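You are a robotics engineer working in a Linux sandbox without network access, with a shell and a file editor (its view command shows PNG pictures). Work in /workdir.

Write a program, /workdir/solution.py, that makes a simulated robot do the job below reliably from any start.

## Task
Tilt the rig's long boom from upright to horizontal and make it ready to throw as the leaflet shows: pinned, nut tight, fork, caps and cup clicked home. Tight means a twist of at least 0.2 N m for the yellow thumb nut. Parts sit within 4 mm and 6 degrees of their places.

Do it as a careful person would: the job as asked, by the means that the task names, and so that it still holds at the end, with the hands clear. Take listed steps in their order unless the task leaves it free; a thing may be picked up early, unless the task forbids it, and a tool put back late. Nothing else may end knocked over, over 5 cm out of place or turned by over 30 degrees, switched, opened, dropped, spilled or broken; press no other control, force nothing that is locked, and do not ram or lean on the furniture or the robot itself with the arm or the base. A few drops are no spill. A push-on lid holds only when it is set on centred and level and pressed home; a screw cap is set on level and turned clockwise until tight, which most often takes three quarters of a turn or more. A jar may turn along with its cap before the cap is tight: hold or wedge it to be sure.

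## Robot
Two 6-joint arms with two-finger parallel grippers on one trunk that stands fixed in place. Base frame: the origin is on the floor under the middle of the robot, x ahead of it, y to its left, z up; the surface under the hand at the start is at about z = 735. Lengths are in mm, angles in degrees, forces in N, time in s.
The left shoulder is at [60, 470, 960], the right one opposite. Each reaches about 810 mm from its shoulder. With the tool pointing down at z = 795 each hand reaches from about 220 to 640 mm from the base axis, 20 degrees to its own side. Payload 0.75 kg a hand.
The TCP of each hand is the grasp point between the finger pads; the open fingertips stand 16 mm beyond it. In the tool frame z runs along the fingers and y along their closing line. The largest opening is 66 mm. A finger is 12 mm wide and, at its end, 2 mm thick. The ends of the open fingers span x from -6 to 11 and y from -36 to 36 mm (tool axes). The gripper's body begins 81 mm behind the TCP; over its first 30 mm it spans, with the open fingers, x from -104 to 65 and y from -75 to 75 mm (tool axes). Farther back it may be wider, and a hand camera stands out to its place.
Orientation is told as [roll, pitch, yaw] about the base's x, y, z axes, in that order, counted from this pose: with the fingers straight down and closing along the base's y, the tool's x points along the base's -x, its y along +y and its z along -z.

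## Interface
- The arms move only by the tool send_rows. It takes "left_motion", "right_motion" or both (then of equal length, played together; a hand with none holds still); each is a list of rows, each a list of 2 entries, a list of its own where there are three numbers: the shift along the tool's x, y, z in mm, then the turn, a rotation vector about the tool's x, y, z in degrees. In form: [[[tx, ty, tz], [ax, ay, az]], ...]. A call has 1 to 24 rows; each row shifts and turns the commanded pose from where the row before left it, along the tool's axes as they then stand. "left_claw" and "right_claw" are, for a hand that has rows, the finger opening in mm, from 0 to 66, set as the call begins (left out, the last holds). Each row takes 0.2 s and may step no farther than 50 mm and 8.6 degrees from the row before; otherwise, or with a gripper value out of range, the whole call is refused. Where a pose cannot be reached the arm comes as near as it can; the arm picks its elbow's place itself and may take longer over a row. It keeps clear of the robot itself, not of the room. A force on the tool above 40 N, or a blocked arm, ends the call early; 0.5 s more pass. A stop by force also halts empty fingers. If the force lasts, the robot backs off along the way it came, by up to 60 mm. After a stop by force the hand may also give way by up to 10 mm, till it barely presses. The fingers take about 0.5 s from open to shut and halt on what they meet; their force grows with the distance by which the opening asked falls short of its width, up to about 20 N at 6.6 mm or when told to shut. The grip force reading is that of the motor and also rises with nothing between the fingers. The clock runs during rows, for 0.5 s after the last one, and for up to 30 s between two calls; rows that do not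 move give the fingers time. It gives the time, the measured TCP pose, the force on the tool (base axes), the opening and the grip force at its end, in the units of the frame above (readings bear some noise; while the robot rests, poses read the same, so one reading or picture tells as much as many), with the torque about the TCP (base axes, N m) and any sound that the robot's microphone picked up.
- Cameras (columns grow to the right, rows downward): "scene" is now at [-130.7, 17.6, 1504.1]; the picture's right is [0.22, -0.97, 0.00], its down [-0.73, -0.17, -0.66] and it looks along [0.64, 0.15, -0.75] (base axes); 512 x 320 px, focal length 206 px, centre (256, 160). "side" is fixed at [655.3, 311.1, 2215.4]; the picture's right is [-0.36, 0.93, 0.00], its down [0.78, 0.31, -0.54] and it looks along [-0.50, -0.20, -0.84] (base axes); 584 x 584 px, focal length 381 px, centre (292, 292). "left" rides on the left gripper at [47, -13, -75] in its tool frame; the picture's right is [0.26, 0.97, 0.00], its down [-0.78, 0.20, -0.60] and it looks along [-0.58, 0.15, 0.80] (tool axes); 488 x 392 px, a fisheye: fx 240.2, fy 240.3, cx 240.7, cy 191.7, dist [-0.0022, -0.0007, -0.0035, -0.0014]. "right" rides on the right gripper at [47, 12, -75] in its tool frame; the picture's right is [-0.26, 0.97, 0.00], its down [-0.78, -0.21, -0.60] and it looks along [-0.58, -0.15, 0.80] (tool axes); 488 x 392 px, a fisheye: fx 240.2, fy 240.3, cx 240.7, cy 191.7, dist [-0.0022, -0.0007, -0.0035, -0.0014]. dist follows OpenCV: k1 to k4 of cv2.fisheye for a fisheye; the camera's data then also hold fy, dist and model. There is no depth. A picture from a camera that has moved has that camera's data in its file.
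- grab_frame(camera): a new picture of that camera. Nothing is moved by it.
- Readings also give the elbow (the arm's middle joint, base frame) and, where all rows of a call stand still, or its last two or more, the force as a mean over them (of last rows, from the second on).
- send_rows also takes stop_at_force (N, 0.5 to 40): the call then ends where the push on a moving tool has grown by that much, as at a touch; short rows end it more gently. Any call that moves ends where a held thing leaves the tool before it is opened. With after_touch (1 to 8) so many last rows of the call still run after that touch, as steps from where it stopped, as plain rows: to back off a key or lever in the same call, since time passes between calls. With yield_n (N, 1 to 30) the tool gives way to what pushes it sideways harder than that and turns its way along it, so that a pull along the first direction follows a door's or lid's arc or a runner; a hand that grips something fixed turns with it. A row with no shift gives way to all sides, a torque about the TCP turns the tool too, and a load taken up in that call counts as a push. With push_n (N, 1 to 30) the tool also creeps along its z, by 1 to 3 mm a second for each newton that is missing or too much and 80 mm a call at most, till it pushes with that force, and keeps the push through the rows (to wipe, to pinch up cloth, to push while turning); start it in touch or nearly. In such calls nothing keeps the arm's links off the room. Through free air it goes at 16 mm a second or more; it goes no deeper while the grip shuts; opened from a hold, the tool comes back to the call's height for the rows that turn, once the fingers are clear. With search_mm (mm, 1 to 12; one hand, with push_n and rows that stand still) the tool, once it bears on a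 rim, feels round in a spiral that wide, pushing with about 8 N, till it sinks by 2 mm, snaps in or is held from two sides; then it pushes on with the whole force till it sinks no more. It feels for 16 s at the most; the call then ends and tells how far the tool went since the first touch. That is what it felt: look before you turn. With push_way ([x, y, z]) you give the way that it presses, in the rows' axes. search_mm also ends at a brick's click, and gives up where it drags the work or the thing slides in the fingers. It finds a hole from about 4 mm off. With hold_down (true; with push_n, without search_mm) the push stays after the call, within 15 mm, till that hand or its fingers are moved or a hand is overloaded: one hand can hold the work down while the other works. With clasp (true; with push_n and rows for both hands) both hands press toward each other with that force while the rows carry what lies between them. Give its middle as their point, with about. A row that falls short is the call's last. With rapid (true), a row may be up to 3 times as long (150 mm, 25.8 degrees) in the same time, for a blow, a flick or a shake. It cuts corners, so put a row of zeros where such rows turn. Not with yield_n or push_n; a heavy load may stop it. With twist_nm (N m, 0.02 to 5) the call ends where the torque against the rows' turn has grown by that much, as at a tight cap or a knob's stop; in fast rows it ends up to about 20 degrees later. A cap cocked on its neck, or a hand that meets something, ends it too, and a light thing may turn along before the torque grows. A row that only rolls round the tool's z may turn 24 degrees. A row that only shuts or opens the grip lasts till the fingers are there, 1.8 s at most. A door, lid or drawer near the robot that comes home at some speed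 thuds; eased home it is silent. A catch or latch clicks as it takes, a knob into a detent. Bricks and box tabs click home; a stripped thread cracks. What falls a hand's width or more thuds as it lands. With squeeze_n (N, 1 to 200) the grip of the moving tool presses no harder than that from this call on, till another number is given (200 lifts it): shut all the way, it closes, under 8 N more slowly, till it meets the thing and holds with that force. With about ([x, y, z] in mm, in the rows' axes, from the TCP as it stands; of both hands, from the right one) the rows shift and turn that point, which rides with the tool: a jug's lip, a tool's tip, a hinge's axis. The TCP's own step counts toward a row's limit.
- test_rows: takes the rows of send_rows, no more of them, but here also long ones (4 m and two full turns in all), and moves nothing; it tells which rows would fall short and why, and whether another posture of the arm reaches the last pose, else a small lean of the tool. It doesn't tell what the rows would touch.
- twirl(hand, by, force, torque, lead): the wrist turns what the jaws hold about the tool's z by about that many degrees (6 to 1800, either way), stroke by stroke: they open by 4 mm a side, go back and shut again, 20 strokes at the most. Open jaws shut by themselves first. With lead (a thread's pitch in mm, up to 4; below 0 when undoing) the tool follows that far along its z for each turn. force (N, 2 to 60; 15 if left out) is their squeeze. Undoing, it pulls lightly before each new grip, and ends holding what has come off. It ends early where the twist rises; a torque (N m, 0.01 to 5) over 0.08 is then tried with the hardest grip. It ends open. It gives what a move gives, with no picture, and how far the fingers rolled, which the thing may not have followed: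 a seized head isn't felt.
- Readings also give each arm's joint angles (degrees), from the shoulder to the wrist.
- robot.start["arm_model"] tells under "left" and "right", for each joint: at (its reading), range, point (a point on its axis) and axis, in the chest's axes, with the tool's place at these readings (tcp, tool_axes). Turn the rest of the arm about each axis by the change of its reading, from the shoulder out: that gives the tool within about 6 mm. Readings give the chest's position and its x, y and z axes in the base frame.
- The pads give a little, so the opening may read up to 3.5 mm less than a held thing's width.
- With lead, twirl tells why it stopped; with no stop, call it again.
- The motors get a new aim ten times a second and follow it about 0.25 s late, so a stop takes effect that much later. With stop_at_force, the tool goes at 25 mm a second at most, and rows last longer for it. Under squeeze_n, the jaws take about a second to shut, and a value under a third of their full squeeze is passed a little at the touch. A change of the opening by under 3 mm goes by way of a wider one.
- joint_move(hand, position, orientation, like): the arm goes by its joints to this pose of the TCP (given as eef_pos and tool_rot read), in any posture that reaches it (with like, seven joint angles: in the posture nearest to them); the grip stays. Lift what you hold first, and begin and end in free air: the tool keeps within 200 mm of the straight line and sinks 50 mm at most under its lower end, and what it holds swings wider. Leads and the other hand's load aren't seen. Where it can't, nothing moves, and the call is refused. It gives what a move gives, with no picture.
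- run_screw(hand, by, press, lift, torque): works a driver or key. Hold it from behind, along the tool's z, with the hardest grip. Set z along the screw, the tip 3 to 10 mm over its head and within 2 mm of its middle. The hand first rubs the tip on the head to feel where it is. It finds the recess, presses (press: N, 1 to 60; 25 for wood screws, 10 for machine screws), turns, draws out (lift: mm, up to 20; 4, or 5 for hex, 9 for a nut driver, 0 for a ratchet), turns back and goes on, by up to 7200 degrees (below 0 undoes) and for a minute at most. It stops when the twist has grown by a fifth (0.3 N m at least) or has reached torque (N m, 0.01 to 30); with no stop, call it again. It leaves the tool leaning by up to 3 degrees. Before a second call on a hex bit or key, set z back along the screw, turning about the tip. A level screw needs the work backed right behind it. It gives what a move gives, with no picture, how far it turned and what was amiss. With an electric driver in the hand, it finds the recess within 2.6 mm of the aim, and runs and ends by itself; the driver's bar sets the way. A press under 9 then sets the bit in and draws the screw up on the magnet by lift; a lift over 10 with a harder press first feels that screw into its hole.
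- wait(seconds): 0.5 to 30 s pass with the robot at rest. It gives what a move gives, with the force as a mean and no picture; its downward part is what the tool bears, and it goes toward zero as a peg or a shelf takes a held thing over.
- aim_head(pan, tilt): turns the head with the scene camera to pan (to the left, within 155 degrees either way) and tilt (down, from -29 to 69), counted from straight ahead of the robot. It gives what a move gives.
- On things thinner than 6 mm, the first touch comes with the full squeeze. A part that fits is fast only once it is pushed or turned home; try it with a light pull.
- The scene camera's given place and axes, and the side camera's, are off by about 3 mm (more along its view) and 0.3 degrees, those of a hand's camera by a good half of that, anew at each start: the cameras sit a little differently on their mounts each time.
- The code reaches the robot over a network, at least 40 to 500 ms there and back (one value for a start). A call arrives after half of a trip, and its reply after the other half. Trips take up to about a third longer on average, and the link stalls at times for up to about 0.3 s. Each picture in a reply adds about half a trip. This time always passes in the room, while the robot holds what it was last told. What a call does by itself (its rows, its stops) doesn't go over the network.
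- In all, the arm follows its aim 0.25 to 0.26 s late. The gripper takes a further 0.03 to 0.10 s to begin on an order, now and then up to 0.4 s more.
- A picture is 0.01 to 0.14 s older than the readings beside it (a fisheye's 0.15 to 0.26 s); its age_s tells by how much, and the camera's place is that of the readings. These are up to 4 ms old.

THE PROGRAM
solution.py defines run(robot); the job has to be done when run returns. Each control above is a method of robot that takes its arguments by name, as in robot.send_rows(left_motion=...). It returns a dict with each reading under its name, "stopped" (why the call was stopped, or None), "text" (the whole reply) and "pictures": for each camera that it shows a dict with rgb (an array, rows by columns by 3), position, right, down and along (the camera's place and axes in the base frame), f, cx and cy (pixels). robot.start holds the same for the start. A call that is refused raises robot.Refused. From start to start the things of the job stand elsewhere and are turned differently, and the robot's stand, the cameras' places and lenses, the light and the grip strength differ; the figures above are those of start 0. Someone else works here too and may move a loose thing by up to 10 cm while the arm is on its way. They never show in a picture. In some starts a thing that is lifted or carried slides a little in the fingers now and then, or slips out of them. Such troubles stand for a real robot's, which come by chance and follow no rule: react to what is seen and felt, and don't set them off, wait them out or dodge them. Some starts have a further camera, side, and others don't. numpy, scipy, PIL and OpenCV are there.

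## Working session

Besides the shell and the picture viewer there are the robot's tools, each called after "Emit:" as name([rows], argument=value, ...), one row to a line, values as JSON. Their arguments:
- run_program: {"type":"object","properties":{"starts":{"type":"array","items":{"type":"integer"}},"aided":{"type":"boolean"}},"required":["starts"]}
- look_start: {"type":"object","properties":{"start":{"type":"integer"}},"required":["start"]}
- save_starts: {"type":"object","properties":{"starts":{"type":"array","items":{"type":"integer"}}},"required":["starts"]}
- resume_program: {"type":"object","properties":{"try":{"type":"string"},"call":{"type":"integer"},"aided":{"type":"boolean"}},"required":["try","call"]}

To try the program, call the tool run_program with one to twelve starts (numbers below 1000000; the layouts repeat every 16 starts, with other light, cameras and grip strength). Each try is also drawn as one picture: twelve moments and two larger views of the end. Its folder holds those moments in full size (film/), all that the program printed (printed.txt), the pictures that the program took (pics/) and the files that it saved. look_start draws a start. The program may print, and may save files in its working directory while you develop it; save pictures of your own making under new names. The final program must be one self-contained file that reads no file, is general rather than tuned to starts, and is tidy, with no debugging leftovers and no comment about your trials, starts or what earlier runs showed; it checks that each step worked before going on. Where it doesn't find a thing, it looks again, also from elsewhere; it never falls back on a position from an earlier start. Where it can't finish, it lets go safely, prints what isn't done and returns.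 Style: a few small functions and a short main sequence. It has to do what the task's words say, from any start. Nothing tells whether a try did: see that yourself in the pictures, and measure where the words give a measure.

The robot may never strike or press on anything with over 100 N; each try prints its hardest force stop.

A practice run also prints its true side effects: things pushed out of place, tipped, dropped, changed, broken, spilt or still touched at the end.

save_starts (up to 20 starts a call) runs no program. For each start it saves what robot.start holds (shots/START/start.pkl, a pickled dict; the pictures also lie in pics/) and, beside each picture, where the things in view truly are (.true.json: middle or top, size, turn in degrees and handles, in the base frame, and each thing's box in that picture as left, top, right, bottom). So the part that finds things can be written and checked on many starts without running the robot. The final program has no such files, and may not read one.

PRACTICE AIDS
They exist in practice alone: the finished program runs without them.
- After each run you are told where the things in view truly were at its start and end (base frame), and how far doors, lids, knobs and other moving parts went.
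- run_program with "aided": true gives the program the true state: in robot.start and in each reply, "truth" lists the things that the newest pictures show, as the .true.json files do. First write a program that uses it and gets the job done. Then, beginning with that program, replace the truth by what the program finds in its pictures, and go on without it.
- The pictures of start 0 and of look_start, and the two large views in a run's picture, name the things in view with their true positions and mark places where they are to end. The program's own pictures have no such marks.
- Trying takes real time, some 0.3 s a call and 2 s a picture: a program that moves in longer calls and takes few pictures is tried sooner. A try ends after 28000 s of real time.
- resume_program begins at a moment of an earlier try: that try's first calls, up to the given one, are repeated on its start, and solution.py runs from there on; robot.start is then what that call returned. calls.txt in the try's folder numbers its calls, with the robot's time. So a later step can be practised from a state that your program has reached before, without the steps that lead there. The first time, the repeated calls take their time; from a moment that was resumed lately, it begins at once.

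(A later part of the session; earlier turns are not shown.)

```bash
cd /workdir; cat w/src/d_arm.py w/src/e_world.py
```

```text
from c_vision import *


# ---------------------------------------------------------------- the arms

LOW, HIGH = np.array([-120, -100, 17, -166, 13, -166]), np.array([120, 67, 168, 166, 122, 166])
STIFFNESS = np.array([43, 265, 227, 10, 37, 10.4])
STICK = np.array([0.12, 1.1, 0.45, 0.15, 0.18, 0.15])  # how far a joint's command leads before it moves
UPPER, CRANK, FORE, HAND = 300.0, 59.55, 300.0, 199.7
DOWN = np.diag([-1.0, 1.0, -1.0])
# The spread of an arm's errors: joint offsets, its base, the camera's mount, and what is left at one posture.
ERRORS = np.array([0.5, 0.5, 0.5, 2.4, 2, 2.6, 7, 7, 4, 0.35, 0.35, 1, 1.5, 1.5, 2.5, 0.18, 0.18, 0.18, 0.5, 0.5, 0.5, 0.15, 0.15, 0.15])


def spin(k, angles):
    """Turns about axis k, one for each angle."""
    c, s = np.cos(np.asarray(angles) * RAD), np.sin(np.asarray(angles) * RAD)
    R, i, j = np.zeros(c.shape + (3, 3)), (k + 1) % 3, (k + 2) % 3
    R[..., k, k], R[..., i, i], R[..., j, j], R[..., j, i], R[..., i, j] = 1, c, c, s, -s
    return R


def chain(shoulder, a):
    """The tool's pose at these joint angles, and a point on each joint's axis with its direction."""
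    about_z, about_y = spin(2, a), spin(1, a)
    upper = about_z[0] @ about_y[1]
    fore = upper @ about_y[2] @ about_z[3]
    R = fore @ about_y[4] @ about_z[5]
    elbow = shoulder + upper @ (CRANK, 0, UPPER)
    wrist = elbow + fore[:, 2] * FORE
    return (pose(wrist + R[:, 2] * HAND, R), np.array([shoulder, shoulder, elbow, wrist, wrist, wrist]),
            np.array([Z, upper[:, 1], upper[:, 1], fore[:, 2], fore[:, 1], R[:, 2]]))


def solve(shoulder, T):
    """The joint angles for one tool pose or many, elbow up and wrist unflipped; nan beyond the reach."""
    w = T[..., :3, 3] - T[..., :3, 2] * HAND - shoulder
    out, upper, crank = np.hypot(w[..., 0], w[..., 1]), np.hypot(UPPER, CRANK), np.arctan2(CRANK, UPPER)
    cosine = (out ** 2 + w[..., 2] ** 2 - upper ** 2 - FORE ** 2) / (2 * upper * FORE)
    bend = np.arccos(np.where(np.abs(cosine) < 1, cosine, np.nan))
    lift = np.arctan2(out, w[..., 2]) - np.arctan2(FORE * np.sin(bend), upper + FORE * np.cos(bend))
    waist = np.arctan2(w[..., 1], w[..., 0])
    M = np.swapaxes(spin(2, waist / RAD) @ spin(1, (lift + bend) / RAD), -1, -2) @ T[..., :3, :3]
    return np.stack([waist, lift - crank, bend + crank, np.arctan2(M[..., 1, 2], M[..., 0, 2]),
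                     np.arccos(np.clip(M[..., 2, 2], -1, 1)), np.arctan2(M[..., 2, 1], -M[..., 2, 0])], axis=-1) / RAD


def strain(a):
    """How awkward postures are; infinite outside the joints' ranges."""
    over = np.maximum([0, 0, 56, 0, 35, 0] - a, 0) * [0, 0, 1 / 16, 0, 1 / 14, 0]
    over += np.maximum(np.abs(a) - [80, 60, 150, 70, 110, 130], 0) / [30, 30, 20, 80, 20, 40]
    return np.where(np.all((a > LOW) & (a < HIGH), axis=-1), np.sum(over ** 2, axis=-1), np.inf)


class Trouble(Exception):
    """A step did not go as it should."""


class Arm:
    """An arm with its camera. It learns how its readings differ from the truth, and makes up for its joints' friction."""

    def __init__(self, robot, side):
        self.robot, self.side, self.sign = robot, side, -1 if side == "left" else 1
        self.shoulder = np.array([60, -470.0 * self.sign, 960])
        self.error, self.doubt = np.zeros(24), np.diag(ERRORS ** 2)
        self.way, self.trim, self.load = np.zeros(6), np.zeros((3, 6)), 0.0
        self.a = self.command = solve(self.shoulder, self.reported(robot.start))
        self.held, self.hold, self.in_hand, self.gripped = None, None, None, None
        self.sightings, self.snaps, self.pops, self.adrift = 0, 0, 0, True
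        self.body = Thing("hand", hand_shape(self.sign, 0))
        self.read(robot.start)
        self.view = View(robot.start["pictures"][side])
        self.mount = inv(self.reported(robot.start)) @ self.view.pose
        self.home = solve(self.shoulder, pose((270, -500 * self.sign, 1010), DOWN))

    def reported(self, reply):
        turned = Rotation.from_euler("xyz", reply[self.side + "_tool_rot"], degrees=True)
        return pose(reply[self.side + "_eef_pos"], turned.as_matrix() @ DOWN)

    def read(self, reply):
        self.reply, self.opening = reply, reply[self.side + "_opening"]
        heard = " ".join(line for line in reply["text"].splitlines() if line.startswith("heard"))
        self.snaps, self.pops = self.snaps + heard.count("snap"), self.pops + heard.count("pop")
        a, kept = solve(self.shoulder, self.reported(reply)), np.ones(24)
        kept[18:] = np.exp(-np.linalg.norm(a - self.a) / 40)
        self.a, self.error = a, self.error * kept
        self.doubt = self.doubt * np.outer(kept, kept) + np.diag((1 - kept ** 2) * ERRORS ** 2)

    def call(self, control, **options):
        try:
            self.read(getattr(self.robot, control)(**options))
        except self.robot.Refused as refusal:
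            raise Trouble(f"the {self.side} arm refused: {refusal}") from refusal

    def base(self, error):
        return shift(450, 0, TABLE) @ twist(error[6:12]) @ shift(-450, 0, -TABLE)

    def tool(self, a=None, error=None):
        """Where the tool truly is at these readings."""
        a, error = self.a if a is None else a, self.error if error is None else error
        return self.base(error) @ chain(self.shoulder, a + error[:6])[0] @ twist(error[18:])

    def lens(self, error=None):
        """The camera's pose in the tool's frame."""
        return self.mount @ twist((self.error if error is None else error)[12:18])

    def angles(self, T):
        """The readings at which the tool truly has this pose, or these poses."""
        return solve(self.shoulder, inv(self.base(self.error)) @ T @ inv(twist(self.error[18:]))) - self.error[:6]

    def learn(self, camera, terms, search, extra=()):
        """Fit the pose camera(error), and further unknowns with these spreads, to a picture; take the result into the errors.

        terms(pose) gives the fit's terms and search(spread) its starts. Returns the amount of edges found and the further unknowns.
        """
        guess = camera(self.error)
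        H = slope(lambda error: small_twist(inv(guess) @ camera(error)), self.error)
        spread = H @ self.doubt @ H.T
        weight = np.linalg.inv(block_diag(spread, *np.square(extra)))
        fits = [fit(terms(lambda x: guess @ twist(x)), weight, start, reaches) for start, reaches in search(spread)]
        x, told, share, amount = max(fits, key=lambda f: f[2] * f[3] - 0.5 * f[0] @ weight @ f[0], default=(0, 0, 0, 0))
        if share < 0.5 or amount < 40 or x @ weight @ x > 60:
            return 0.0, np.zeros(len(extra))
        gain = self.doubt @ H.T @ weight[:6, :6]
        self.error = self.error + gain @ x[:6]
        self.doubt = self.doubt - gain @ (spread - np.linalg.inv(told + weight)[:6, :6]) @ gain.T
        for _ in range(2):
            self.error = self.error + np.diag(ERRORS ** 2) @ H.T @ np.linalg.solve(
                H @ np.diag(ERRORS ** 2) @ H.T, small_twist(inv(camera(self.error)) @ guess @ twist(x)))
        return share * amount, x[6:]

    def learn_mount(self):
        """Find by the fingers' edges how the camera sits on the hand."""
        edges = finger_edges(self.opening)
        self.learn(self.lens, lambda lens: [(self.view, edges, lambda x: inv(lens(x)), lambda x: [])],
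                   lambda spread: [(np.zeros(6), (14, 8, 5, 3, 2))])
        self.aimed()

    def photo(self):
        """A picture taken at rest."""
        for _ in range(5):
            before = self.a
            self.call("wait", seconds=0.5)
            if np.abs(self.a - before).max() < 0.15:
                break
        self.view = View(self.robot.grab_frame(camera=self.side)["pictures"][self.side])
        return self.aimed()

    def aimed(self):
        """The last picture, with the camera's pose and the hand's parts as they are now believed."""
        self.view.pose, back = self.tool() @ self.lens(), inv(self.lens())
        self.view.fingers = [(finger_shape(round(self.opening)), back, 1.0)]
        if self.held:
            self.view.fingers.append((self.held.shape, back @ self.in_hand, 1.0))
        return self.view

    def bend(self, a, force):
        """How far the joints give under a force at the fingertips."""
        T, points, axes = chain(self.shoulder, a)
        return np.cross(axes, carry(T, (PAD, 0, 12)) - points) @ force / 1000 / STIFFNESS / RAD

    def lead(self, a, force):
        """How far the command must lie ahead of the joints to carry the arm, overcome friction and push with this force."""
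        T, points, axes = chain(self.shoulder, a)
        elbow, wrist, tip = (np.vstack([points[2:4], T[:3, 3]]) - self.shoulder) @ np.cross(axes[1], Z) / 1000
        sag = self.bend(a, np.add(force, Z * 9.81 * self.load)) + [0, -2.05 * (0.89 * elbow + 0.75 * wrist + 0.35 * tip), -0.35, 0, 0, 0]
        friction = np.array([0.15, 0.36 + 0.5 * abs(sag[1]), 0.42, 0.12, 0.18, 0.15])
        return sag + self.way * friction + self.trim[self.way.astype(int), range(6)]

    def rows(self, commands):
        """Rows that lead through these commands, and the command after each row."""
        rows, reached, last = [], [], self.command
        for command in commands:
            step = untwist(inv(chain(self.shoulder, last)[0]) @ chain(self.shoulder, command)[0])
            parts = int(max(np.linalg.norm(step[:3]) / 46, np.linalg.norm(step[3:]) / 8.2)) + 1
            for a in np.linspace(last, command, parts + 1)[1:]:
                step = untwist(inv(chain(self.shoulder, last)[0]) @ chain(self.shoulder, a)[0]).round(4)
                rows.append([step[:3].tolist(), step[3:].tolist()])
                reached.append(last := a)
        return rows, reached

    def send(self, commands, claw=None, **options):
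        rows, reached = self.rows(commands)
        if claw is not None:
            options[self.side + "_claw"] = float(claw)
        for first in range(0, len(rows), 24):
            self.call("send_rows", **{self.side + "_motion": rows[first:first + 24]}, **options)
            self.command = reached[first:first + 24][-1]
            if self.reply["stopped"] or "out of reach" in self.reply["text"]:
                self.command, self.adrift = self.a, True
                raise Trouble(f"the {self.side} arm stopped: {self.reply['stopped'] or 'out of reach'}")

    def follow(self, path, step=40.0, force=(0, 0, 0), rest=0, **options):
        """Move through these postures, by at most step a row; the force grows along the way."""
        stations, ways, path = [], [], [self.a] + list(path)
        if np.isnan(path).any():
            raise Trouble(f"the {self.side} arm does not reach")
        for a, b in zip(path, path[1:]):
            self.way = np.where(np.abs(b - a) > 0.025, np.sign(b - a), self.way)
            move = untwist(inv(self.tool(a)) @ self.tool(b))
            parts = int(max(np.linalg.norm(move[:3]), 5.2 * np.linalg.norm(move[3:]), 4 * np.abs(b - a).max()) / step) + 1
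            stations += list(np.linspace(a, b, parts + 1)[1 if stations else 0:])
            ways += [self.way] * (len(stations) - len(ways))
        commands = []
        for a, self.way, share in zip(stations, ways, np.linspace(0, 1, len(stations))):
            commands.append(a + self.lead(a, np.multiply(force, share)))
        self.send(commands + commands[-1:] * rest, **options)

    def line(self, T, spacing=12.0):
        """Postures along the straight line to this pose."""
        now = self.tool()
        move = untwist(inv(now) @ T)
        shares = np.linspace(0, 1, int(np.linalg.norm(move[:3]) / spacing) + 2)[1:]
        path = self.angles(np.array([now @ twist(move * share) for share in shares]))
        if not np.all((path > LOW - 5) & (path < HIGH + 5)):
            raise Trouble(f"the {self.side} arm does not reach")
        return path

    def miss(self, T, point):
        """By how much a point of the tool has still to move for the tool to have this pose."""
        return carry(T, point) - carry(self.tool(), point)

    def anchor(self):
        """In free air, give the arm a command that is known exactly."""
        a, T = self.a, chain(self.shoulder, self.a)[0]
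        turned = Rotation.from_matrix(T[:3, :3] @ DOWN).as_euler("xyz", degrees=True)
        self.call("joint_move", hand=self.side, position=T[:3, 3].tolist(), orientation=turned.tolist(), like=self.reply[self.side + "_joint angles"])
        self.command, self.adrift = a, False

    def move(self, path, step=10.0, **options):
        """Follow a path in free air, and learn from where the joints come to rest."""
        start = self.a
        self.follow(path, step, rest=2, **options)
        slot, driven = (self.way.astype(int), range(6)), (path[-1] - start) * self.way > 0.3
        self.trim[slot] = np.clip(self.trim[slot] + 0.6 * driven * (path[-1] - self.a) * (not self.adrift), -1.5, 1.5)

    def nudge(self, point, d, way, wound):
        """Shift the command, without turning it, so that a point of the tool moves by d, above all across the way.

        wound tells how much of its lead each joint has taken up, from -1 to 1; its new value is returned.
        """
        (T, points, axes), aim, before = chain(self.shoulder, self.a), chain(self.shoulder, self.command)[0], self.a
        lever, rate = np.cross(axes, carry(T, point) - points) * RAD, slope(lambda t: solve(self.shoulder, moved(aim, t)), np.zeros(3))
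        best, rng = d, np.random.default_rng(0)
        for spread in (3, 1, 0.3):
            tried = np.vstack([best, best + rng.normal(size=(400, 3)) * spread])
            lead = wound * STICK + tried @ rate.T
            off = (lead - np.clip(lead, -STICK, STICK)) @ lever - d
            off -= 0.6 * np.outer(off @ way, way)
            best = tried[(np.sum(off ** 2, 1) + 0.01 * np.sum((tried - d) ** 2, 1)).argmin()]
        self.send([solve(self.shoulder, moved(aim, best))] * 2)
        went = self.a - before
        return np.where(np.abs(went) > 0.2, np.sign(went), np.clip(wound + (rate @ best - went) / STICK, -1, 1))

    def borne(self):
        """How hard the tool is pushed upward, friction in the joints included."""
        return self.reply[self.side + "_wrist_force"][2] + 9.81 * self.load

    def glide(self, T, point, way, stages, most=7.0):
        """Slide a point of the tool along its line to pose T. Returns False if it is held back with the most force allowed.

        A stage tells how far short of T it ends, how near the line the point must be by then, and the longest step.
        """
        slack, waits, wound = 0.0, 0, 0.9 * self.way
        for short, within, pace in stages:
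            while True:
                miss = self.miss(T, point)
                ahead, aside = miss @ way - short, miss - way * (miss @ way)
                off, free = np.linalg.norm(aside), slack < 6 and self.borne() < 4.5
                waiting = off > within + 0.3 * max(ahead, 0) and ahead > -1.5 and free and waits < 8
                if ahead < 0.5 and not waiting:
                    break
                if slack > (3 if self.borne() > most else 2 * most):
                    return False
                waits += waiting
                step = 0.3 if waiting else np.clip(0.6 * ahead, 1.5, pace)
                wound = self.nudge(point, way * step + aside * 0.8 * free * min(1, 3 / max(off, 0.1)), way, wound)
                gained = (miss - self.miss(T, point)) @ way
                slack = 0.0 if gained > max(0.6 * step, 0.3) else max(slack + step - max(gained, 0), 0)
        return True

    def bear(self, force):
        """Push with this force from where the tool is."""
        self.way = np.sign(self.bend(self.a, force))
        aim = self.a + self.lead(self.a, force)
        self.send([(self.command + aim) / 2, aim, aim])

    def seek(self, way, force):
        """Feel round on a rim for the hole in it. Returns whether the held thing sank into that, or is caught in it already."""
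        before, along = self.tool(), way @ chain(self.shoulder, self.command)[0][:3, :3]
        self.call("send_rows", **{self.side + "_motion": [[[0, 0, 0], [0, 0, 0]]] * 2}, push_n=force, push_way=along.tolist(), search_mm=4)
        self.command, self.adrift = self.a, True
        went = -self.miss(before, (PAD, 0, 11))
        return went @ way > 2.5 or np.linalg.norm(np.cross(went, way)) < 1.5

    def withdraw(self, d):
        self.follow(self.line(moved(self.tool(), d)), 8, rest=2)

    def wring(self):
        """Wind the wrist on in small steps for as long as the held thing resists. Returns the greatest twist, in N m."""
        twists = []
        while len(twists) < 2 or (max(twists) > 0.12 and len(twists) < 9):
            self.send([self.command + [0, 0, 0, 0, 0, 3]] * 2)
            twists.append(-np.dot(self.reply[self.side + "_wrist_torque"], self.tool()[:3, 2]))
        return max(twists)

    def lost_hold(self):
        return self.opening < self.held.holds[1][self.hold] - 5
from d_arm import *


# ---------------------------------------------------------------- what stands on the table

CLEAR = 0.15  # the merit of a clear sighting
CLICKING = ("fork", "cap", "cup")
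THREAD = 6.5  # how far the nut screws down


class World:
    """The rig, its surroundings and the parts, as far as they have been found."""

    def __init__(self, arms):
        self.rig, self.boom = Thing("rig", rig_shape()), boom()
        self.holder, self.leaflet = Thing("holder", holder_shape()), Thing("leaflet", leaflet_shape())
        self.stand = Thing("stand", Shape().box((120, 185), (-700, 700), (760, 835), drawn=False))
        self.stand.pose = SAME
        self.parts = kit()
        self.things = self.parts + [self.boom, self.rig, self.holder, self.leaflet, self.stand] + [arm.body for arm in arms]
        self.arms, self.rng = arms, np.random.default_rng(0)
        self.tilt, self.zone, self.range, self.tight = 55.0, None, 590.0, False

    def set_boom(self, tilt):
        for part in self.parts[2:]:
            if part.fixed:
                part.pose = self.boom_at(tilt) @ inv(self.boom.pose) @ part.pose
        self.tilt, self.boom.pose = tilt, self.boom_at(tilt)

    def boom_at(self, tilt):
        return self.rig.pose @ shift(z=100) @ turn(X * -tilt)

    def seat(self, part):
        """A part's pose on the rig, the way it goes in, and how far it goes from first touch to home."""
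        fork, _, extension, _, _, cup = self.parts[:6]
        k = sum(other.fixed for other in self.parts if other.name == part.name and other is not part)
        host, place, length = {
            "fork": (self.rig, (0, -100, 11), 11), "pin": (fork, (-26.4, 0, 100.4), 40), "extension": (self.boom, (0, -148, 5.9), 18.4),
            "cap": (self.boom, (0, -148 - 36 * k, 16), 8.3), "cup": (extension, (0, -135.5, 10.1), 7.9), "ball": (cup, (0, 0, 40.6), 10),
            "disc": (self.boom, (0, 65, 9 + 11.9 * k), 48.2 - 11.9 * k), "nut": (self.boom, (0, 65, 44.7 + THREAD), 12.5 - THREAD)}[part.name]
        return host.pose @ pose(place), host.pose[:3, :3] @ (X if part.name == "pin" else -Z), length

    def foreseen(self, part):
        """The world as it will be when this part's turn comes."""
        later, earlier = copy.copy(self), self.parts[:self.parts.index(part)]
        later.things = [copy.copy(thing) if thing is self.boom or thing in earlier else thing for thing in self.things]
        *later.parts, later.boom = later.things[:len(self.parts) + 1]
        later.set_boom(0)
        for other in later.parts[:len(earlier)]:
            if not other.fixed:
                other.pose, other.fixed = later.seat(other)[0], True
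        return later

    def known(self, but=()):
        held = [arm.held for arm in self.arms]
        return [thing for thing in self.things if thing.pose is not None and thing not in but and thing not in held]

    def sure(self, but=()):
        return [thing for thing in self.known(but) if thing.fixed or thing.merit > 0.02]

    def taken(self, part, T):
        """Whether another part of its kind is at this pose already."""
        return any(other.name == part.name and np.linalg.norm(other.middle() - carry(T, part.shape.middle)) < part.shape.size
                   for other in self.known([part]))

    def loose(self):
        return [part for part in self.parts if not part.fixed and all(part is not arm.held for arm in self.arms)]

    def unsnapped(self):
        """How many of the parts on the rig that click home have not been heard to, or have been heard to pop out."""
        return sum(part.fixed and part.name in CLICKING for part in self.parts) - sum(arm.snaps - arm.pops for arm in self.arms)

    def ceiling(self):
        """How high the table counts: as high as the fork while that has not been seen clearly."""
        return TABLE + max([0] + [100 for part in self.loose() if part.name == "fork" and part.merit < CLEAR])

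    def blockers(self, camera, point, size, but=()):
        """The things that may hide what lies within size of a point, with their poses in the camera's frame."""
        eye, back = camera[:3, 3], inv(camera)
        sight = np.linspace(eye, point, 30)
        spare = size + np.linalg.norm(point - eye) / 58
        return [(thing.shape, back @ thing.pose, -0.3) for thing in self.sure(but)
                if thing.shape.gap(carry(inv(thing.pose), sight)).min() < spare]

    def gap(self, shape, T, but=(), enough=25.0, table=True):
        """How far a shape at pose T is from the table and the things on it."""
        least, middle = min(enough, (shape.points @ T[2, :3]).min() + T[2, 3] - TABLE if table else enough), carry(T, shape.middle)
        for thing in self.known(but):
            if np.linalg.norm(thing.middle() - middle) < shape.size + thing.shape.size + least:
                least = min(least, apart(shape, thing.shape, inv(T) @ thing.pose, max(least, 0)))
        return least

    def room(self, arm, a, opening, but=(), enough=25.0, table=True):
        """How far the arm at this posture, with what it holds, is from everything else."""
        T, joints, hand = arm.tool(a), chain(arm.shoulder, a)[1], hand_shape(arm.sign, round(opening))
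        least = self.gap(hand, T, but, enough, False)
        if table:
            least = min(least, (hand.points @ T[2, :3]).min() + T[2, 3] - self.ceiling())
        if arm.held and arm.held not in but:
            least = self.gap(arm.held.shape, T @ arm.in_hand, but, least, table)
        fore = np.linspace(joints[2], joints[3], 10)
        tall = [thing.shape.gap(carry(inv(thing.pose), fore)).min() - 38 for thing in self.known(but) if thing.shape.size > 100]
        return min([least] + tall)

    def ground(self, point):
        """The height of what bears a thing at this place."""
        on = [thing.shape.gap(carry(inv(thing.pose), [[*point[:2], TABLE + 4]]))[0] < 0
              for thing in (self.rig, self.holder) if thing.pose is not None]
        return TABLE + 8 * any(on)

    def in_zone(self, points, margin=0.0):
        """Which points lie over the working part of the table."""
        return (points[..., :2] @ self.zone[:, :2].T + self.zone[:, 2]).max(axis=-1) < -margin


def clear(world, arm, path, opening, margin, grace):
    """Whether the arm keeps this margin along a path; for some stations near its ends, what the ends leave."""
    ends = [min(margin, world.room(arm, a, opening) - 2) for a in (path[0], path[-1])]
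    stations = []
    for a, b in zip(path, path[1:]):
        stations += list(np.linspace(a, b, int(np.abs(b - a) @ [9, 9, 7, 3, 4, 2] / 16) + 2)[1:])
    for k in np.random.default_rng(0).permutation(len(stations)):
        need = min(margin, ends[0] + 2 * max(k - grace, 0), ends[1] + 2 * max(len(stations) - 1 - k - grace, 0))
        if world.room(arm, stations[k], opening, enough=need + 1) < need:
            return False
    return True


def route(world, arm, goal, opening):
    """Postures that lead to the goal through free air."""
    rng, start = np.random.default_rng(1), arm.a
    raised = [[a] + [arm.angles(moved(T, d)) for d in (Z * 50, Z * 110, Z * 180, (-70, 0, 50), (-110, 0, 130), -50 * T[:3, 2])]
              for a, T in ((start, arm.tool()), (goal, arm.tool(goal)))]
    paths = [[start, a, b, goal] for a in raised[0] for b in raised[1]]
    for _ in range(150):
        a, b = (ends[rng.integers(7)] for ends in raised)
        paths.append([start, a, a + (b - a) * rng.random(6) + rng.normal(size=6) * [12, 14, 14, 15, 15, 15] - [0, 15, 0, 0, 0, 0], b, goal])
    paths = [np.array(path) for path in paths if np.all(np.isfinite(strain(np.array([a for a in path if a is not start]))))]
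    paths.sort(key=lambda path: np.sum(np.linalg.norm(np.diff(path, axis=0) * [2, 2, 2, 1, 1, 0.7], axis=1)))
    for (margin, grace), path in itertools.product(((24, 0), (24, 7), (12, 7), (5, 12)), paths):
        path = path[np.r_[True, np.abs(np.diff(path, axis=0)).max(axis=1) > 0]]
        if len(path) > 1 and clear(world, arm, path, opening, margin, grace):
            return path[1:]
    raise Trouble(f"no free way for the {arm.side} arm")
```

```bash
cd /workdir; cat w/src/f_see.py w/src/g_plan.py
```

```text
from e_world import *


# ---------------------------------------------------------------- finding things in pictures

def table_grid(step):
    x, y = np.mgrid[170:800:step, -750:750:step]
    return np.dstack([x, y, np.full(x.shape, TABLE)])


def find_fixtures(world, view):
    """Find the table's top, the rig, the leaflet and the wooden holder in a picture from the head."""
    grid = table_grid(5)
    wood = sample(view.odd(), view.pixels(grid)) < 0.5
    _, patches, sizes, _ = cv2.connectedComponentsWithStats(cv2.erode(wood.astype(np.uint8), np.ones((3, 3), np.uint8)))
    if len(sizes) < 2 or sizes[1:, 4].max() < 4000:
        return False
    world.zone = ConvexHull(grid[patches == 1 + sizes[1:, 4].argmax()][:, :2]).equations
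    spots = table_grid(10).reshape(-1, 3)
    spots = spots[world.in_zone(spots, 40) & (np.abs(spots[:, 1]) < 450) & (spots[:, 0] < 700)]
    share, rig = sweep(view, [(world.rig.shape, SAME), (world.boom.shape, shift(z=100) @ turn(X * -world.tilt))], spots, range(-90, 91, 6))
    if share < 0.6:
        return False
    world.rig.pose, heading = rig, untwist(rig)[5]
    world.set_boom(world.tilt)
    spots = table_grid(7).reshape(-1, 3)
    spots, local = spots[world.in_zone(spots)], carry(inv(rig), spots[world.in_zone(spots)])
    plain = copy.copy(view)
    plain.smooth = np.dstack([view.odd() * 150 + 50] * 3)
    for thing, picture, where, least in ((world.leaflet, plain, (local[:, 0] > 40) & (np.abs(local[:, 1]) < 400), 0.5),
                                         (world.holder, view, (local[:, 0] < 100) & (np.abs(local[:, 1] + 400) < 170), 0.45)):
        share, T = sweep(picture, [(thing.shape, SAME)], spots[where], heading + np.arange(-40, 41, 4))
        thing.pose = T if share > least else None
    return True


def cover(view, image, body, places):
    """The mean of the image over a body's points, for each place: a point and a turn about the upright."""
    points = body @ np.swapaxes(spin(2, places[:, 3]), 1, 2) + places[:, None, :3]
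    return sample(image, view.pixels(points)).mean(axis=1)


def guesses(world, view, part, seed):
    """Poses in which the part covers the seed, and as much of its colour as it can."""
    rng, found, pixel = np.random.default_rng(0), [], view.pixels(seed)
    image = cv2.GaussianBlur(np.where(view.free, view.tint(part.shape.colour), np.float32(0.5)), (0, 0), 0.8)
    grounds = {world.ground(seed + d) for d in (0, 20 * X, -20 * X, -50 * X, 20 * Y, -20 * Y)}
    for rest, ground in itertools.product(part.rests, grounds):
        body, spins = carry(rest, part.shape.inner), part.round and abs(rest[2, 2]) > 0.9
        yaws = np.zeros(1) if spins else np.arange(0, 360, min(20, 500 / part.shape.size))
        places = view.on_level(pixel, ground + body[:, 2:]) - body @ np.swapaxes(spin(2, yaws), 1, 2)
        places = np.c_[places.reshape(-1, 3), np.repeat(yaws, len(body))]
        for k in peaks(cover(view, image, body, places), places / [40, 40, 1, 60], 1 if spins else 3):
            place = places[k]
            for spread in (4, 2, 1):
                tried = place + rng.normal(size=(60, 4)) * spread * [1, 1, 0, 0 if spins else 50 / part.shape.size]
                scores = cover(view, image, body, tried)
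                place = tried[np.argsort(-scores)[:5]].mean(axis=0)
            T = pose(place[:3]) @ turn(Z * place[3]) @ rest
            if world.ground(carry(T, part.shape.middle)) == ground:
                found.append((scores.max(), T))
    best = max([score for score, _ in found], default=0)
    return [T for score, T in found if score > max(0.75 * best, 0.42)]


def sharpness(view, point):
    """Pixels to the millimetre."""
    return view.focal[0] / np.linalg.norm(point - view.pose[:3, 3])


def judge(view, shape, T, blockers):
    """How well the picture bears out a shape at this pose in colour and edges, how much of it shows, and the edges it explains."""
    local, scale, tint = inv(view.pose) @ T, sharpness(view, carry(T, shape.middle)), view.tint(shape.colour)
    trace, inner = Trace(view, shape, local, blockers, 2), carry(local, shape.inner)
    rim, inner = trace.weight * (trace.kind == 1), inner[view.open_to(inner, blockers)]
    if rim.sum() < 1 or len(inner) < 5:
        return 0.0, 0.0, 0.0
    spill = rim @ sample(tint, [trace.pixels + trace.normal * np.clip(4 * scale, 2, 7)])[0] / rim.sum()
    colour = sample(tint, [view.project(inner)]).mean() - 0.8 * spill
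    colour, share = np.clip(colour / 0.8, 0, 1), trace.share(local)
    return colour * share / 0.75, trace.shown, colour * (share - 0.3) * trace.weight.sum()


def refine(world, view, part, T):
    """The judgement of the pose near this one that best fits the picture's edges, and that pose."""
    middle, back = carry(T, part.shape.middle), inv(view.pose)
    blockers = world.blockers(view.pose, middle, part.shape.size, [part])
    reach = round(np.clip(4 * sharpness(view, middle), 2, 8))
    x = fit([(view, part.shape, lambda x: back @ on_table(T, x), lambda x: blockers)], (4, 4, 8), reaches=(reach, 2))[0]
    return (*judge(view, part.shape, on_table(T, x), blockers), on_table(T, x))


def best_merit(view, point):
    return np.interp(sharpness(view, point), (0, 0.3, 1.2), (0, 0.1, 1))


def sighting(world, view, part, starts):
    """The merit of the best fit from these poses, which is 0 if the picture bears out none, and its pose."""
    fits = [refine(world, view, part, T) for T in starts]
    fits = [(explained * (1 if T[2, 2] > 0.9 else 0.87), quality, shown, T) for quality, shown, explained, T in fits if quality > 0.4 and shown > 0.35
            and world.gap(part.shape, moved(T, 2 * Z), [other for other in world.loose() if other is part or other.merit < CLEAR], 0) > -4]
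    _, quality, shown, T = max(fits, key=lambda one: one[0], default=(0, 0, 0, SAME))
    return min(quality, 1) ** 2 * shown * best_merit(view, T[:3, 3]), T


def seeds(world, view, part):
    """Places on the table where a patch of a part's colour and breadth stands out, the clearest first."""
    grid, blur = table_grid(2) + 7 * Z, 0.17 * min(np.sort(part.shape.high - part.shape.low)[1], 40)
    top = sample(np.pad(view.tint(part.shape.colour) * view.free, 1), view.pixels(grid) + 1)
    patch = cv2.GaussianBlur(top, (0, 0), blur / 1.4) - 0.8 * cv2.GaussianBlur(top, (0, 0), blur * 2.5)
    tops = (patch > 0.15) & (patch == cv2.dilate(patch, np.ones((7, 7), np.uint8)))
    found, back = grid[tops][np.argsort(-patch[tops])], inv(view.pose)
    found = found[world.in_zone(found, -10) & (np.linalg.norm(found - world.rig.pose[:3, 3], axis=1) < world.range)]
    return found[view.open_to(carry(back, found + 3 * unit(view.pose[:3, 3] - found)),
                              [(thing.shape, back @ thing.pose, 1) for thing in world.sure([part])])]


def track(world, view, part, afresh):
    """Whether a part shows where it was. Its pose is bettered, or forgotten if it is plainly gone."""
    middle = part.middle()
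    shown = Trace(view, part.shape, inv(view.pose) @ part.pose, world.blockers(view.pose, middle, part.shape.size, [part]), 0).shown
    if shown < 0.35 or (best_merit(view, middle) * shown < 0.6 * part.merit and not afresh):
        return False
    merit, T = sighting(world, view, part, [part.pose])
    if afresh or merit == 0 or part.merit < 0.5 * best_merit(view, middle) * shown:
        merit, T = sighting(world, view, part, [part.pose] + guesses(world, view, part, middle))
    if merit > 0.7 * part.merit or (merit > CLEAR and (afresh or np.linalg.norm(T[:3, 3] - part.pose[:3, 3]) > 6)):
        part.pose, part.merit = T, merit
    elif merit == 0 and shown > 0.65 and sharpness(view, middle) > 0.6:
        part.lose()
    return merit > 0


def notice(world, view, parts, afresh=None):
    """Bring the places of these loose parts up to date, and look for those that are missing. Returns those that show."""
    shown = [part for part in parts if part.pose is not None and track(world, view, part, part is afresh)]
    for part in sorted(parts, key=lambda part: (part.shape.colour in (BLACK, WHITE, GREY), -part.shape.size, part.merit)):
        if part in shown or part.merit >= CLEAR:
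            continue
        tried = []
        for seed in seeds(world, view, part):
            if len(tried) < 4 and all(np.linalg.norm(seed - other) > 0.6 * part.shape.size for other in tried):
                tried.append(seed)
                merit, T = sighting(world, view, part, guesses(world, view, part, seed))
                if merit > part.merit and not world.taken(part, T):
                    part.pose, part.merit = T, merit
                    shown.append(part)
                if part.merit > 0.5 * best_merit(view, seed):
                    break
    return shown


def locate(world, arm):
    """Correct the arm's errors, and the boom's tilt, by what its camera shows of the rig."""
    view, guess = arm.view, arm.view.pose
    places = {world.rig: lambda x: world.rig.pose, world.boom: lambda x: world.boom_at(world.tilt + x[6])}

    def terms(camera):
        def term(thing):
            near = world.sure([thing, world.leaflet, world.stand])
            return view, thing.shape, lambda x: inv(camera(x)) @ places[thing](x), lambda x: [
                (other.shape, inv(camera(x)) @ other.pose, 1.0) for other in near]
        return [term(thing) for thing in places]

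    def search(spread):
        far = np.linalg.norm(world.rig.middle() - guess[:3, 3])
        limit = 2 * np.sqrt(np.trace(spread[3:, 3:]) + np.trace(spread[:3, :3]) / (far * RAD) ** 2)
        local = [inv(guess) @ thing.pose for thing in places]
        traces = [Trace(view, thing.shape, T, reach=0) for thing, T in zip(places, local)]
        if sum(trace.weight.sum() for trace in traces) < 40:
            return []
        turns = swings(view, traces, local, min(limit, 8), 4 if limit > 4 else 1) if limit > 2 else []
        return [(np.r_[0, 0, 0, swing, 0], (8, 5, 3, 2)) for swing in turns] + [(np.zeros(7), (6, 3, 2))]

    amount, (change,) = arm.learn(lambda error: arm.tool(error=error) @ arm.lens(error), terms, search, [0.3])
    world.set_boom(world.tilt + change)
    arm.sightings += amount > 150
    arm.aimed()
    return amount


def look(world, arm, parts=(), afresh=None):
    """Take a picture with the hand's camera and learn from it. Returns those of the loose parts that show."""
    view = arm.photo()
    locate(world, arm)
    return notice(world, view, parts, afresh)


def outlook(world, arm, a, points):
    """How sharply the camera would show each point from this posture."""
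    view = copy.copy(arm.view)
    view.pose = arm.tool(a) @ arm.lens()
    back, rays = inv(view.pose), view.pose[:3, 3] - points
    far = np.linalg.norm(rays, axis=1)
    seen = view.open_to(carry(back, points + 6 * unit(rays)), [(thing.shape, back @ thing.pose, 0) for thing in world.known() if thing.fixed])
    return seen * view.focal[0] / far * np.clip(rays[:, 2] / far / 0.6, 0.2, 1)


def vantage(world, arm, points, weights, distance):
    """A posture, well clear of everything, from which the camera shows the most of these points, and its worth."""
    rng, n = world.rng, 500
    targets = points[rng.choice(len(points), n, p=weights / weights.sum())]
    heading = np.arctan2(*(targets - arm.shoulder)[:, 1::-1].T) / RAD + rng.normal(size=n) * 35
    R = spin(2, heading) @ spin(1, -rng.uniform(-15, 45, n)) @ DOWN @ spin(2, rng.normal(size=n) * 35)
    sight = unit(np.c_[rng.uniform(-0.45, 0.45, n), rng.uniform(-0.65, -0.1, n), np.ones(n)]) * distance * rng.uniform(0.8, 1.6, (n, 1))
    T = np.tile(np.eye(4), (n, 1, 1))
    T[:, :3, :3], T[:, :3, 3] = R, targets - np.einsum("nij,nj->ni", R, carry(arm.lens(), sight))
    postures = arm.angles(T)
    postures = postures[(strain(postures) < 2) & (T[:, 2, 3] > world.ceiling() + 50)][:130]
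    marks = carry(world.rig.pose, world.rig.shape.points[::25])
    worths = []
    for a in postures:
        sharp = np.minimum(outlook(world, arm, a, np.vstack([points, marks])) * distance / arm.view.focal[0], 1)
        worth = sharp[:len(points)] ** 2 @ weights / weights.sum() * (0.6 + 0.4 * min(2 * sharp[len(points):].mean(), 1))
        worths.append(worth * np.exp(-0.1 * strain(a) - np.linalg.norm(a - arm.a) / 700))
    for k in np.argsort(worths)[::-1]:
        if world.room(arm, postures[k], 66, enough=40) >= 35:
            return postures[k], worths[k]
    return None, 0.0


def go(world, arm, goal, claw=None):
    """Take the arm through free air to a posture, after the other arm has made way."""
    for other in world.arms:
        if other is not arm and other.body.pose is None:
            park(world, other)
    travel(world, arm, goal, claw)


def travel(world, arm, goal, claw=None):
    path = route(world, arm, goal, max(arm.opening, claw or 0))
    arm.move(path, 25 if arm.held else 36, claw=claw)
    if arm.adrift:
        arm.anchor()


def park(world, arm):
    if np.abs(arm.a - arm.home).max() > 6:
        travel(world, arm, arm.home)


def inspect(world, points, arms):
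    """Look at these points from the best place that one of these arms reaches. Returns that arm."""
    goal, worth, arm = max([(*vantage(world, arm, points, np.ones(len(points)), 230), arm) for arm in arms], key=lambda one: one[1])
    if worth > 0:
        go(world, arm, goal, 66)
    look(world, arm, world.loose())
    return arm


def survey(world, parts, near=None, merit=CLEAR, looks=12):
    """Look round the table, first near this place, till these parts have shown clearly."""
    if all(part.merit >= merit for part in parts):
        return
    points = table_grid(30).reshape(-1, 3) + 12 * Z
    points = points[world.in_zone(points, 5) & (np.linalg.norm(points - world.rig.pose[:3, 3], axis=1) < world.range)]
    points = points[[world.gap(SPECK, pose(point), world.loose(), 0) >= 0 for point in points]]
    unseen = np.exp(-np.linalg.norm(points - (world.rig.middle() if near is None else near), axis=1) / (400 if near is None else 100))
    for _ in range(looks):
        missing = [part for part in parts if part.merit < merit]
        if not missing:
            return
        hints = np.array([part.middle() for part in missing if part.pose is not None]).reshape(-1, 3)
        weights = np.r_[unseen / unseen.sum() * (len(missing) - len(hints) + 0.1), np.ones(len(hints))]
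        choices = [(*vantage(world, arm, np.vstack([points, hints]), weights, 230), arm) for arm in world.arms if not arm.held]
        goal, worth, arm = max(choices, key=lambda one: one[1] * (1 if np.abs(one[2].a - one[2].home).max() < 6 else 1.3))
        if worth > 0:
            go(world, arm, goal, 66)
            look(world, arm, world.loose())
            unseen *= 1 - 0.9 * np.minimum(outlook(world, arm, arm.a, points) / 0.8, 1) ** 2


def begin(robot):
    """Clear the head's view, find the rig and the parts, and let each arm learn its errors."""
    world = World([Arm(robot, side) for side in ("left", "right")])
    for arm in world.arms:
        arm.learn_mount()
        arm.anchor()
        T = arm.tool()
        arm.follow([arm.angles(pose((240, T[1, 3] - 60 * arm.sign, max(T[2, 3], 1010)), T[:3, :3])), arm.home])
    for pan, tilt in ((0, 52), (12, 46), (-12, 58)):
        robot.aim_head(pan=pan, tilt=tilt)
        view = View(robot.grab_frame(camera="scene")["pictures"]["scene"])
        if find_fixtures(world, view):
            break
    else:
        raise Trouble("the rig is not to be seen")
    notice(world, view, world.parts)
    for arm, _ in itertools.product(world.arms, range(5)):
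        if arm.sightings < 2:
            inspect(world, carry(world.rig.pose, world.rig.shape.points[::12]), [arm])
    survey(world, world.parts)
    return world
from f_see import *


# ---------------------------------------------------------------- choosing how to hold a part

class Site:
    """The postures in which an arm can hold a part at a pose, by hold and twin, and what each costs.

    The part leaves or comes by the shift out; the open hand goes along its fingers. The camera should show the marks.
    """

    def __init__(self, world, arm, part, T, out=Z * 30, spare=20, marks=None):
        self.world, self.arm, self.part, self.pose, self.out, self.marks = world, arm, part, T, out, marks
        self.openings = np.minimum(part.holds[1] + spare, 66)
        self.tools = T @ part.twins @ part.holds[0][:, None]
        self.postures = arm.angles(self.tools)
        self.costs = np.where(T[2, 3] - self.extent(-Z) > TABLE + 1.2, strain(self.postures), np.inf)
        self.checked = np.zeros(self.costs.shape, bool)

    def extent(self, way):
        """How far the hand stands out this way from the part."""
        corners = hand_shape(self.arm.sign, round(self.openings.max())).points
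        return (way @ self.tools[..., :3, :3] @ corners[ConvexHull(corners).vertices].T).max(axis=-1) + (self.tools - self.pose)[..., :3, 3] @ way

    def confirm(self, hold):
        """Whether the cheapest posture for this hold has been checked for room already; if not, it is now."""
        k = hold, self.costs[hold].argmin()
        if self.checked[k]:
            return True
        T, cost = self.tools[k], 0.0
        for tool, wanted in ((T, 7), (moved(T, self.out), 7), (T @ shift(z=-20), 7), (T @ shift(z=-45), 12)):
            a = self.arm.angles(tool)
            room = self.world.room(self.arm, a, self.openings[hold], [self.part], 13, table=False) if np.isfinite(strain(a)) else -1
            cost = max(cost, (max(wanted - room, 0) / 4) ** 2 + 0.3 * strain(a)) if room > 0.8 else np.inf
            if cost == np.inf:
                break
        if self.marks is not None and cost < np.inf:
            cost += max(1.5 - 5 * outlook(self.world, self.arm, self.arm.angles(moved(T, self.out)), self.marks).mean(), 0)
        self.costs[k] += cost
        self.checked[k] = True
        return False

    def tool(self, hold):
        return self.tools[hold, self.costs[hold].argmin()]


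def common_hold(part, sites, worst=12.0, extra=0.0):
    """The cheapest hold that serves at all these sites, and its cost."""
    while True:
        costs = part.holds[2] + extra + sum(site.costs.min(axis=1) for site in sites)
        hold = costs.argmin()
        if costs[hold] > worst:
            return None, np.inf
        if all(site.confirm(hold) for site in sites):
            return hold, costs[hold]


def seat_sites(world, part):
    """A part's seat for either arm. The cup's hand has to leave room for the other, which clamps the extension."""
    (seat, way, length), marks = world.seat(part), carry(world.rig.pose, world.rig.shape.points[::25])
    sites, inward = [Site(world, arm, part, seat, -way * (length + 24), 10, marks) for arm in world.arms], world.rig.pose[:3, 1]
    if part.name == "cup":
        sites = [min(sites, key=lambda site: site.arm.shoulder @ inward)]
        sites[0].costs += np.maximum(sites[0].extent(inward) - 80, 0) / 15
    return sites


def leanings(part):
    """The cost of each hold at the seat: the camera should see the pin's shaft and look down at the rest."""
    tools = part.holds[0]
    sight = unit(part.nose - (tools @ (47, 0, -75, 1))[:, :3])
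    if part.name == "pin":
        return 20 * np.maximum(sight[:, 0] - 0.86, 0) + np.maximum(0.7 - sight[:, 0], 0)
    return (1 - sight[:, 2] ** 2) * (0.6 if part.name in ("fork", "ball") else 2) + (1 + tools[:, 2, 2]) * (3 if part.name in ("disc", "nut") else 1)


def direct(part, T, seats, worst=12.0):
    """The best way to take a part from pose T to one of its seat's sites: the cost, the hold and the two sites."""
    plans = []
    for seat in seats:
        start = Site(seat.world, seat.arm, part, T)
        hold, cost = common_hold(part, (start, seat), worst, leanings(part))
        plans.append((cost, hold, start, seat))
        worst = min(worst, cost)
    return min(plans, key=lambda plan: plan[0])


def bare_spots(world, part):
    """Poses on bare table, in front of the rig and clear of everything, at which a part might be set down."""
    points = table_grid(15).reshape(-1, 3)
    local = carry(inv(world.rig.pose), points)
    points = points[world.in_zone(points, 55) & (local[:, 0] < -80) & (local[:, 1] > -450) & (np.abs(points[:, 1]) < 330)]
    for point in world.rng.permutation(np.vstack([points, points])):
        rest = part.rests[0 if world.rng.random() < 0.7 else world.rng.integers(len(part.rests))]
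        T = turn(Z * world.rng.uniform(0, 360)) @ rest
        T = moved(T, point - carry(T, part.shape.middle) * [1, 1, 0])
        if world.in_zone(carry(T, part.shape.points), 25).all() and world.gap(part.shape, T, [part], 35, table=False) >= 30:
            yield T


def relay(world, part, seats):
    """The best way to set a part down where a hand can take it on to its seat: the cost in all, the hold and the two sites."""
    starts, best = [Site(world, arm, part, part.pose) for arm in world.arms], (np.inf, None, None, None)
    for T in itertools.islice(bare_spots(world, part), 40):
        for start in starts:
            goal = Site(world, start.arm, part, T, spare=12)
            hold, cost = common_hold(part, (start, goal), min(best[0], 12))
            if hold is not None:
                cost += min(direct(part, T, seats, min(best[0] - cost, 12))[0], 20) + (T[2, 2] < 0.9)
                best = min(best, (cost, hold, start, goal), key=lambda plan: plan[0])
    return best
```

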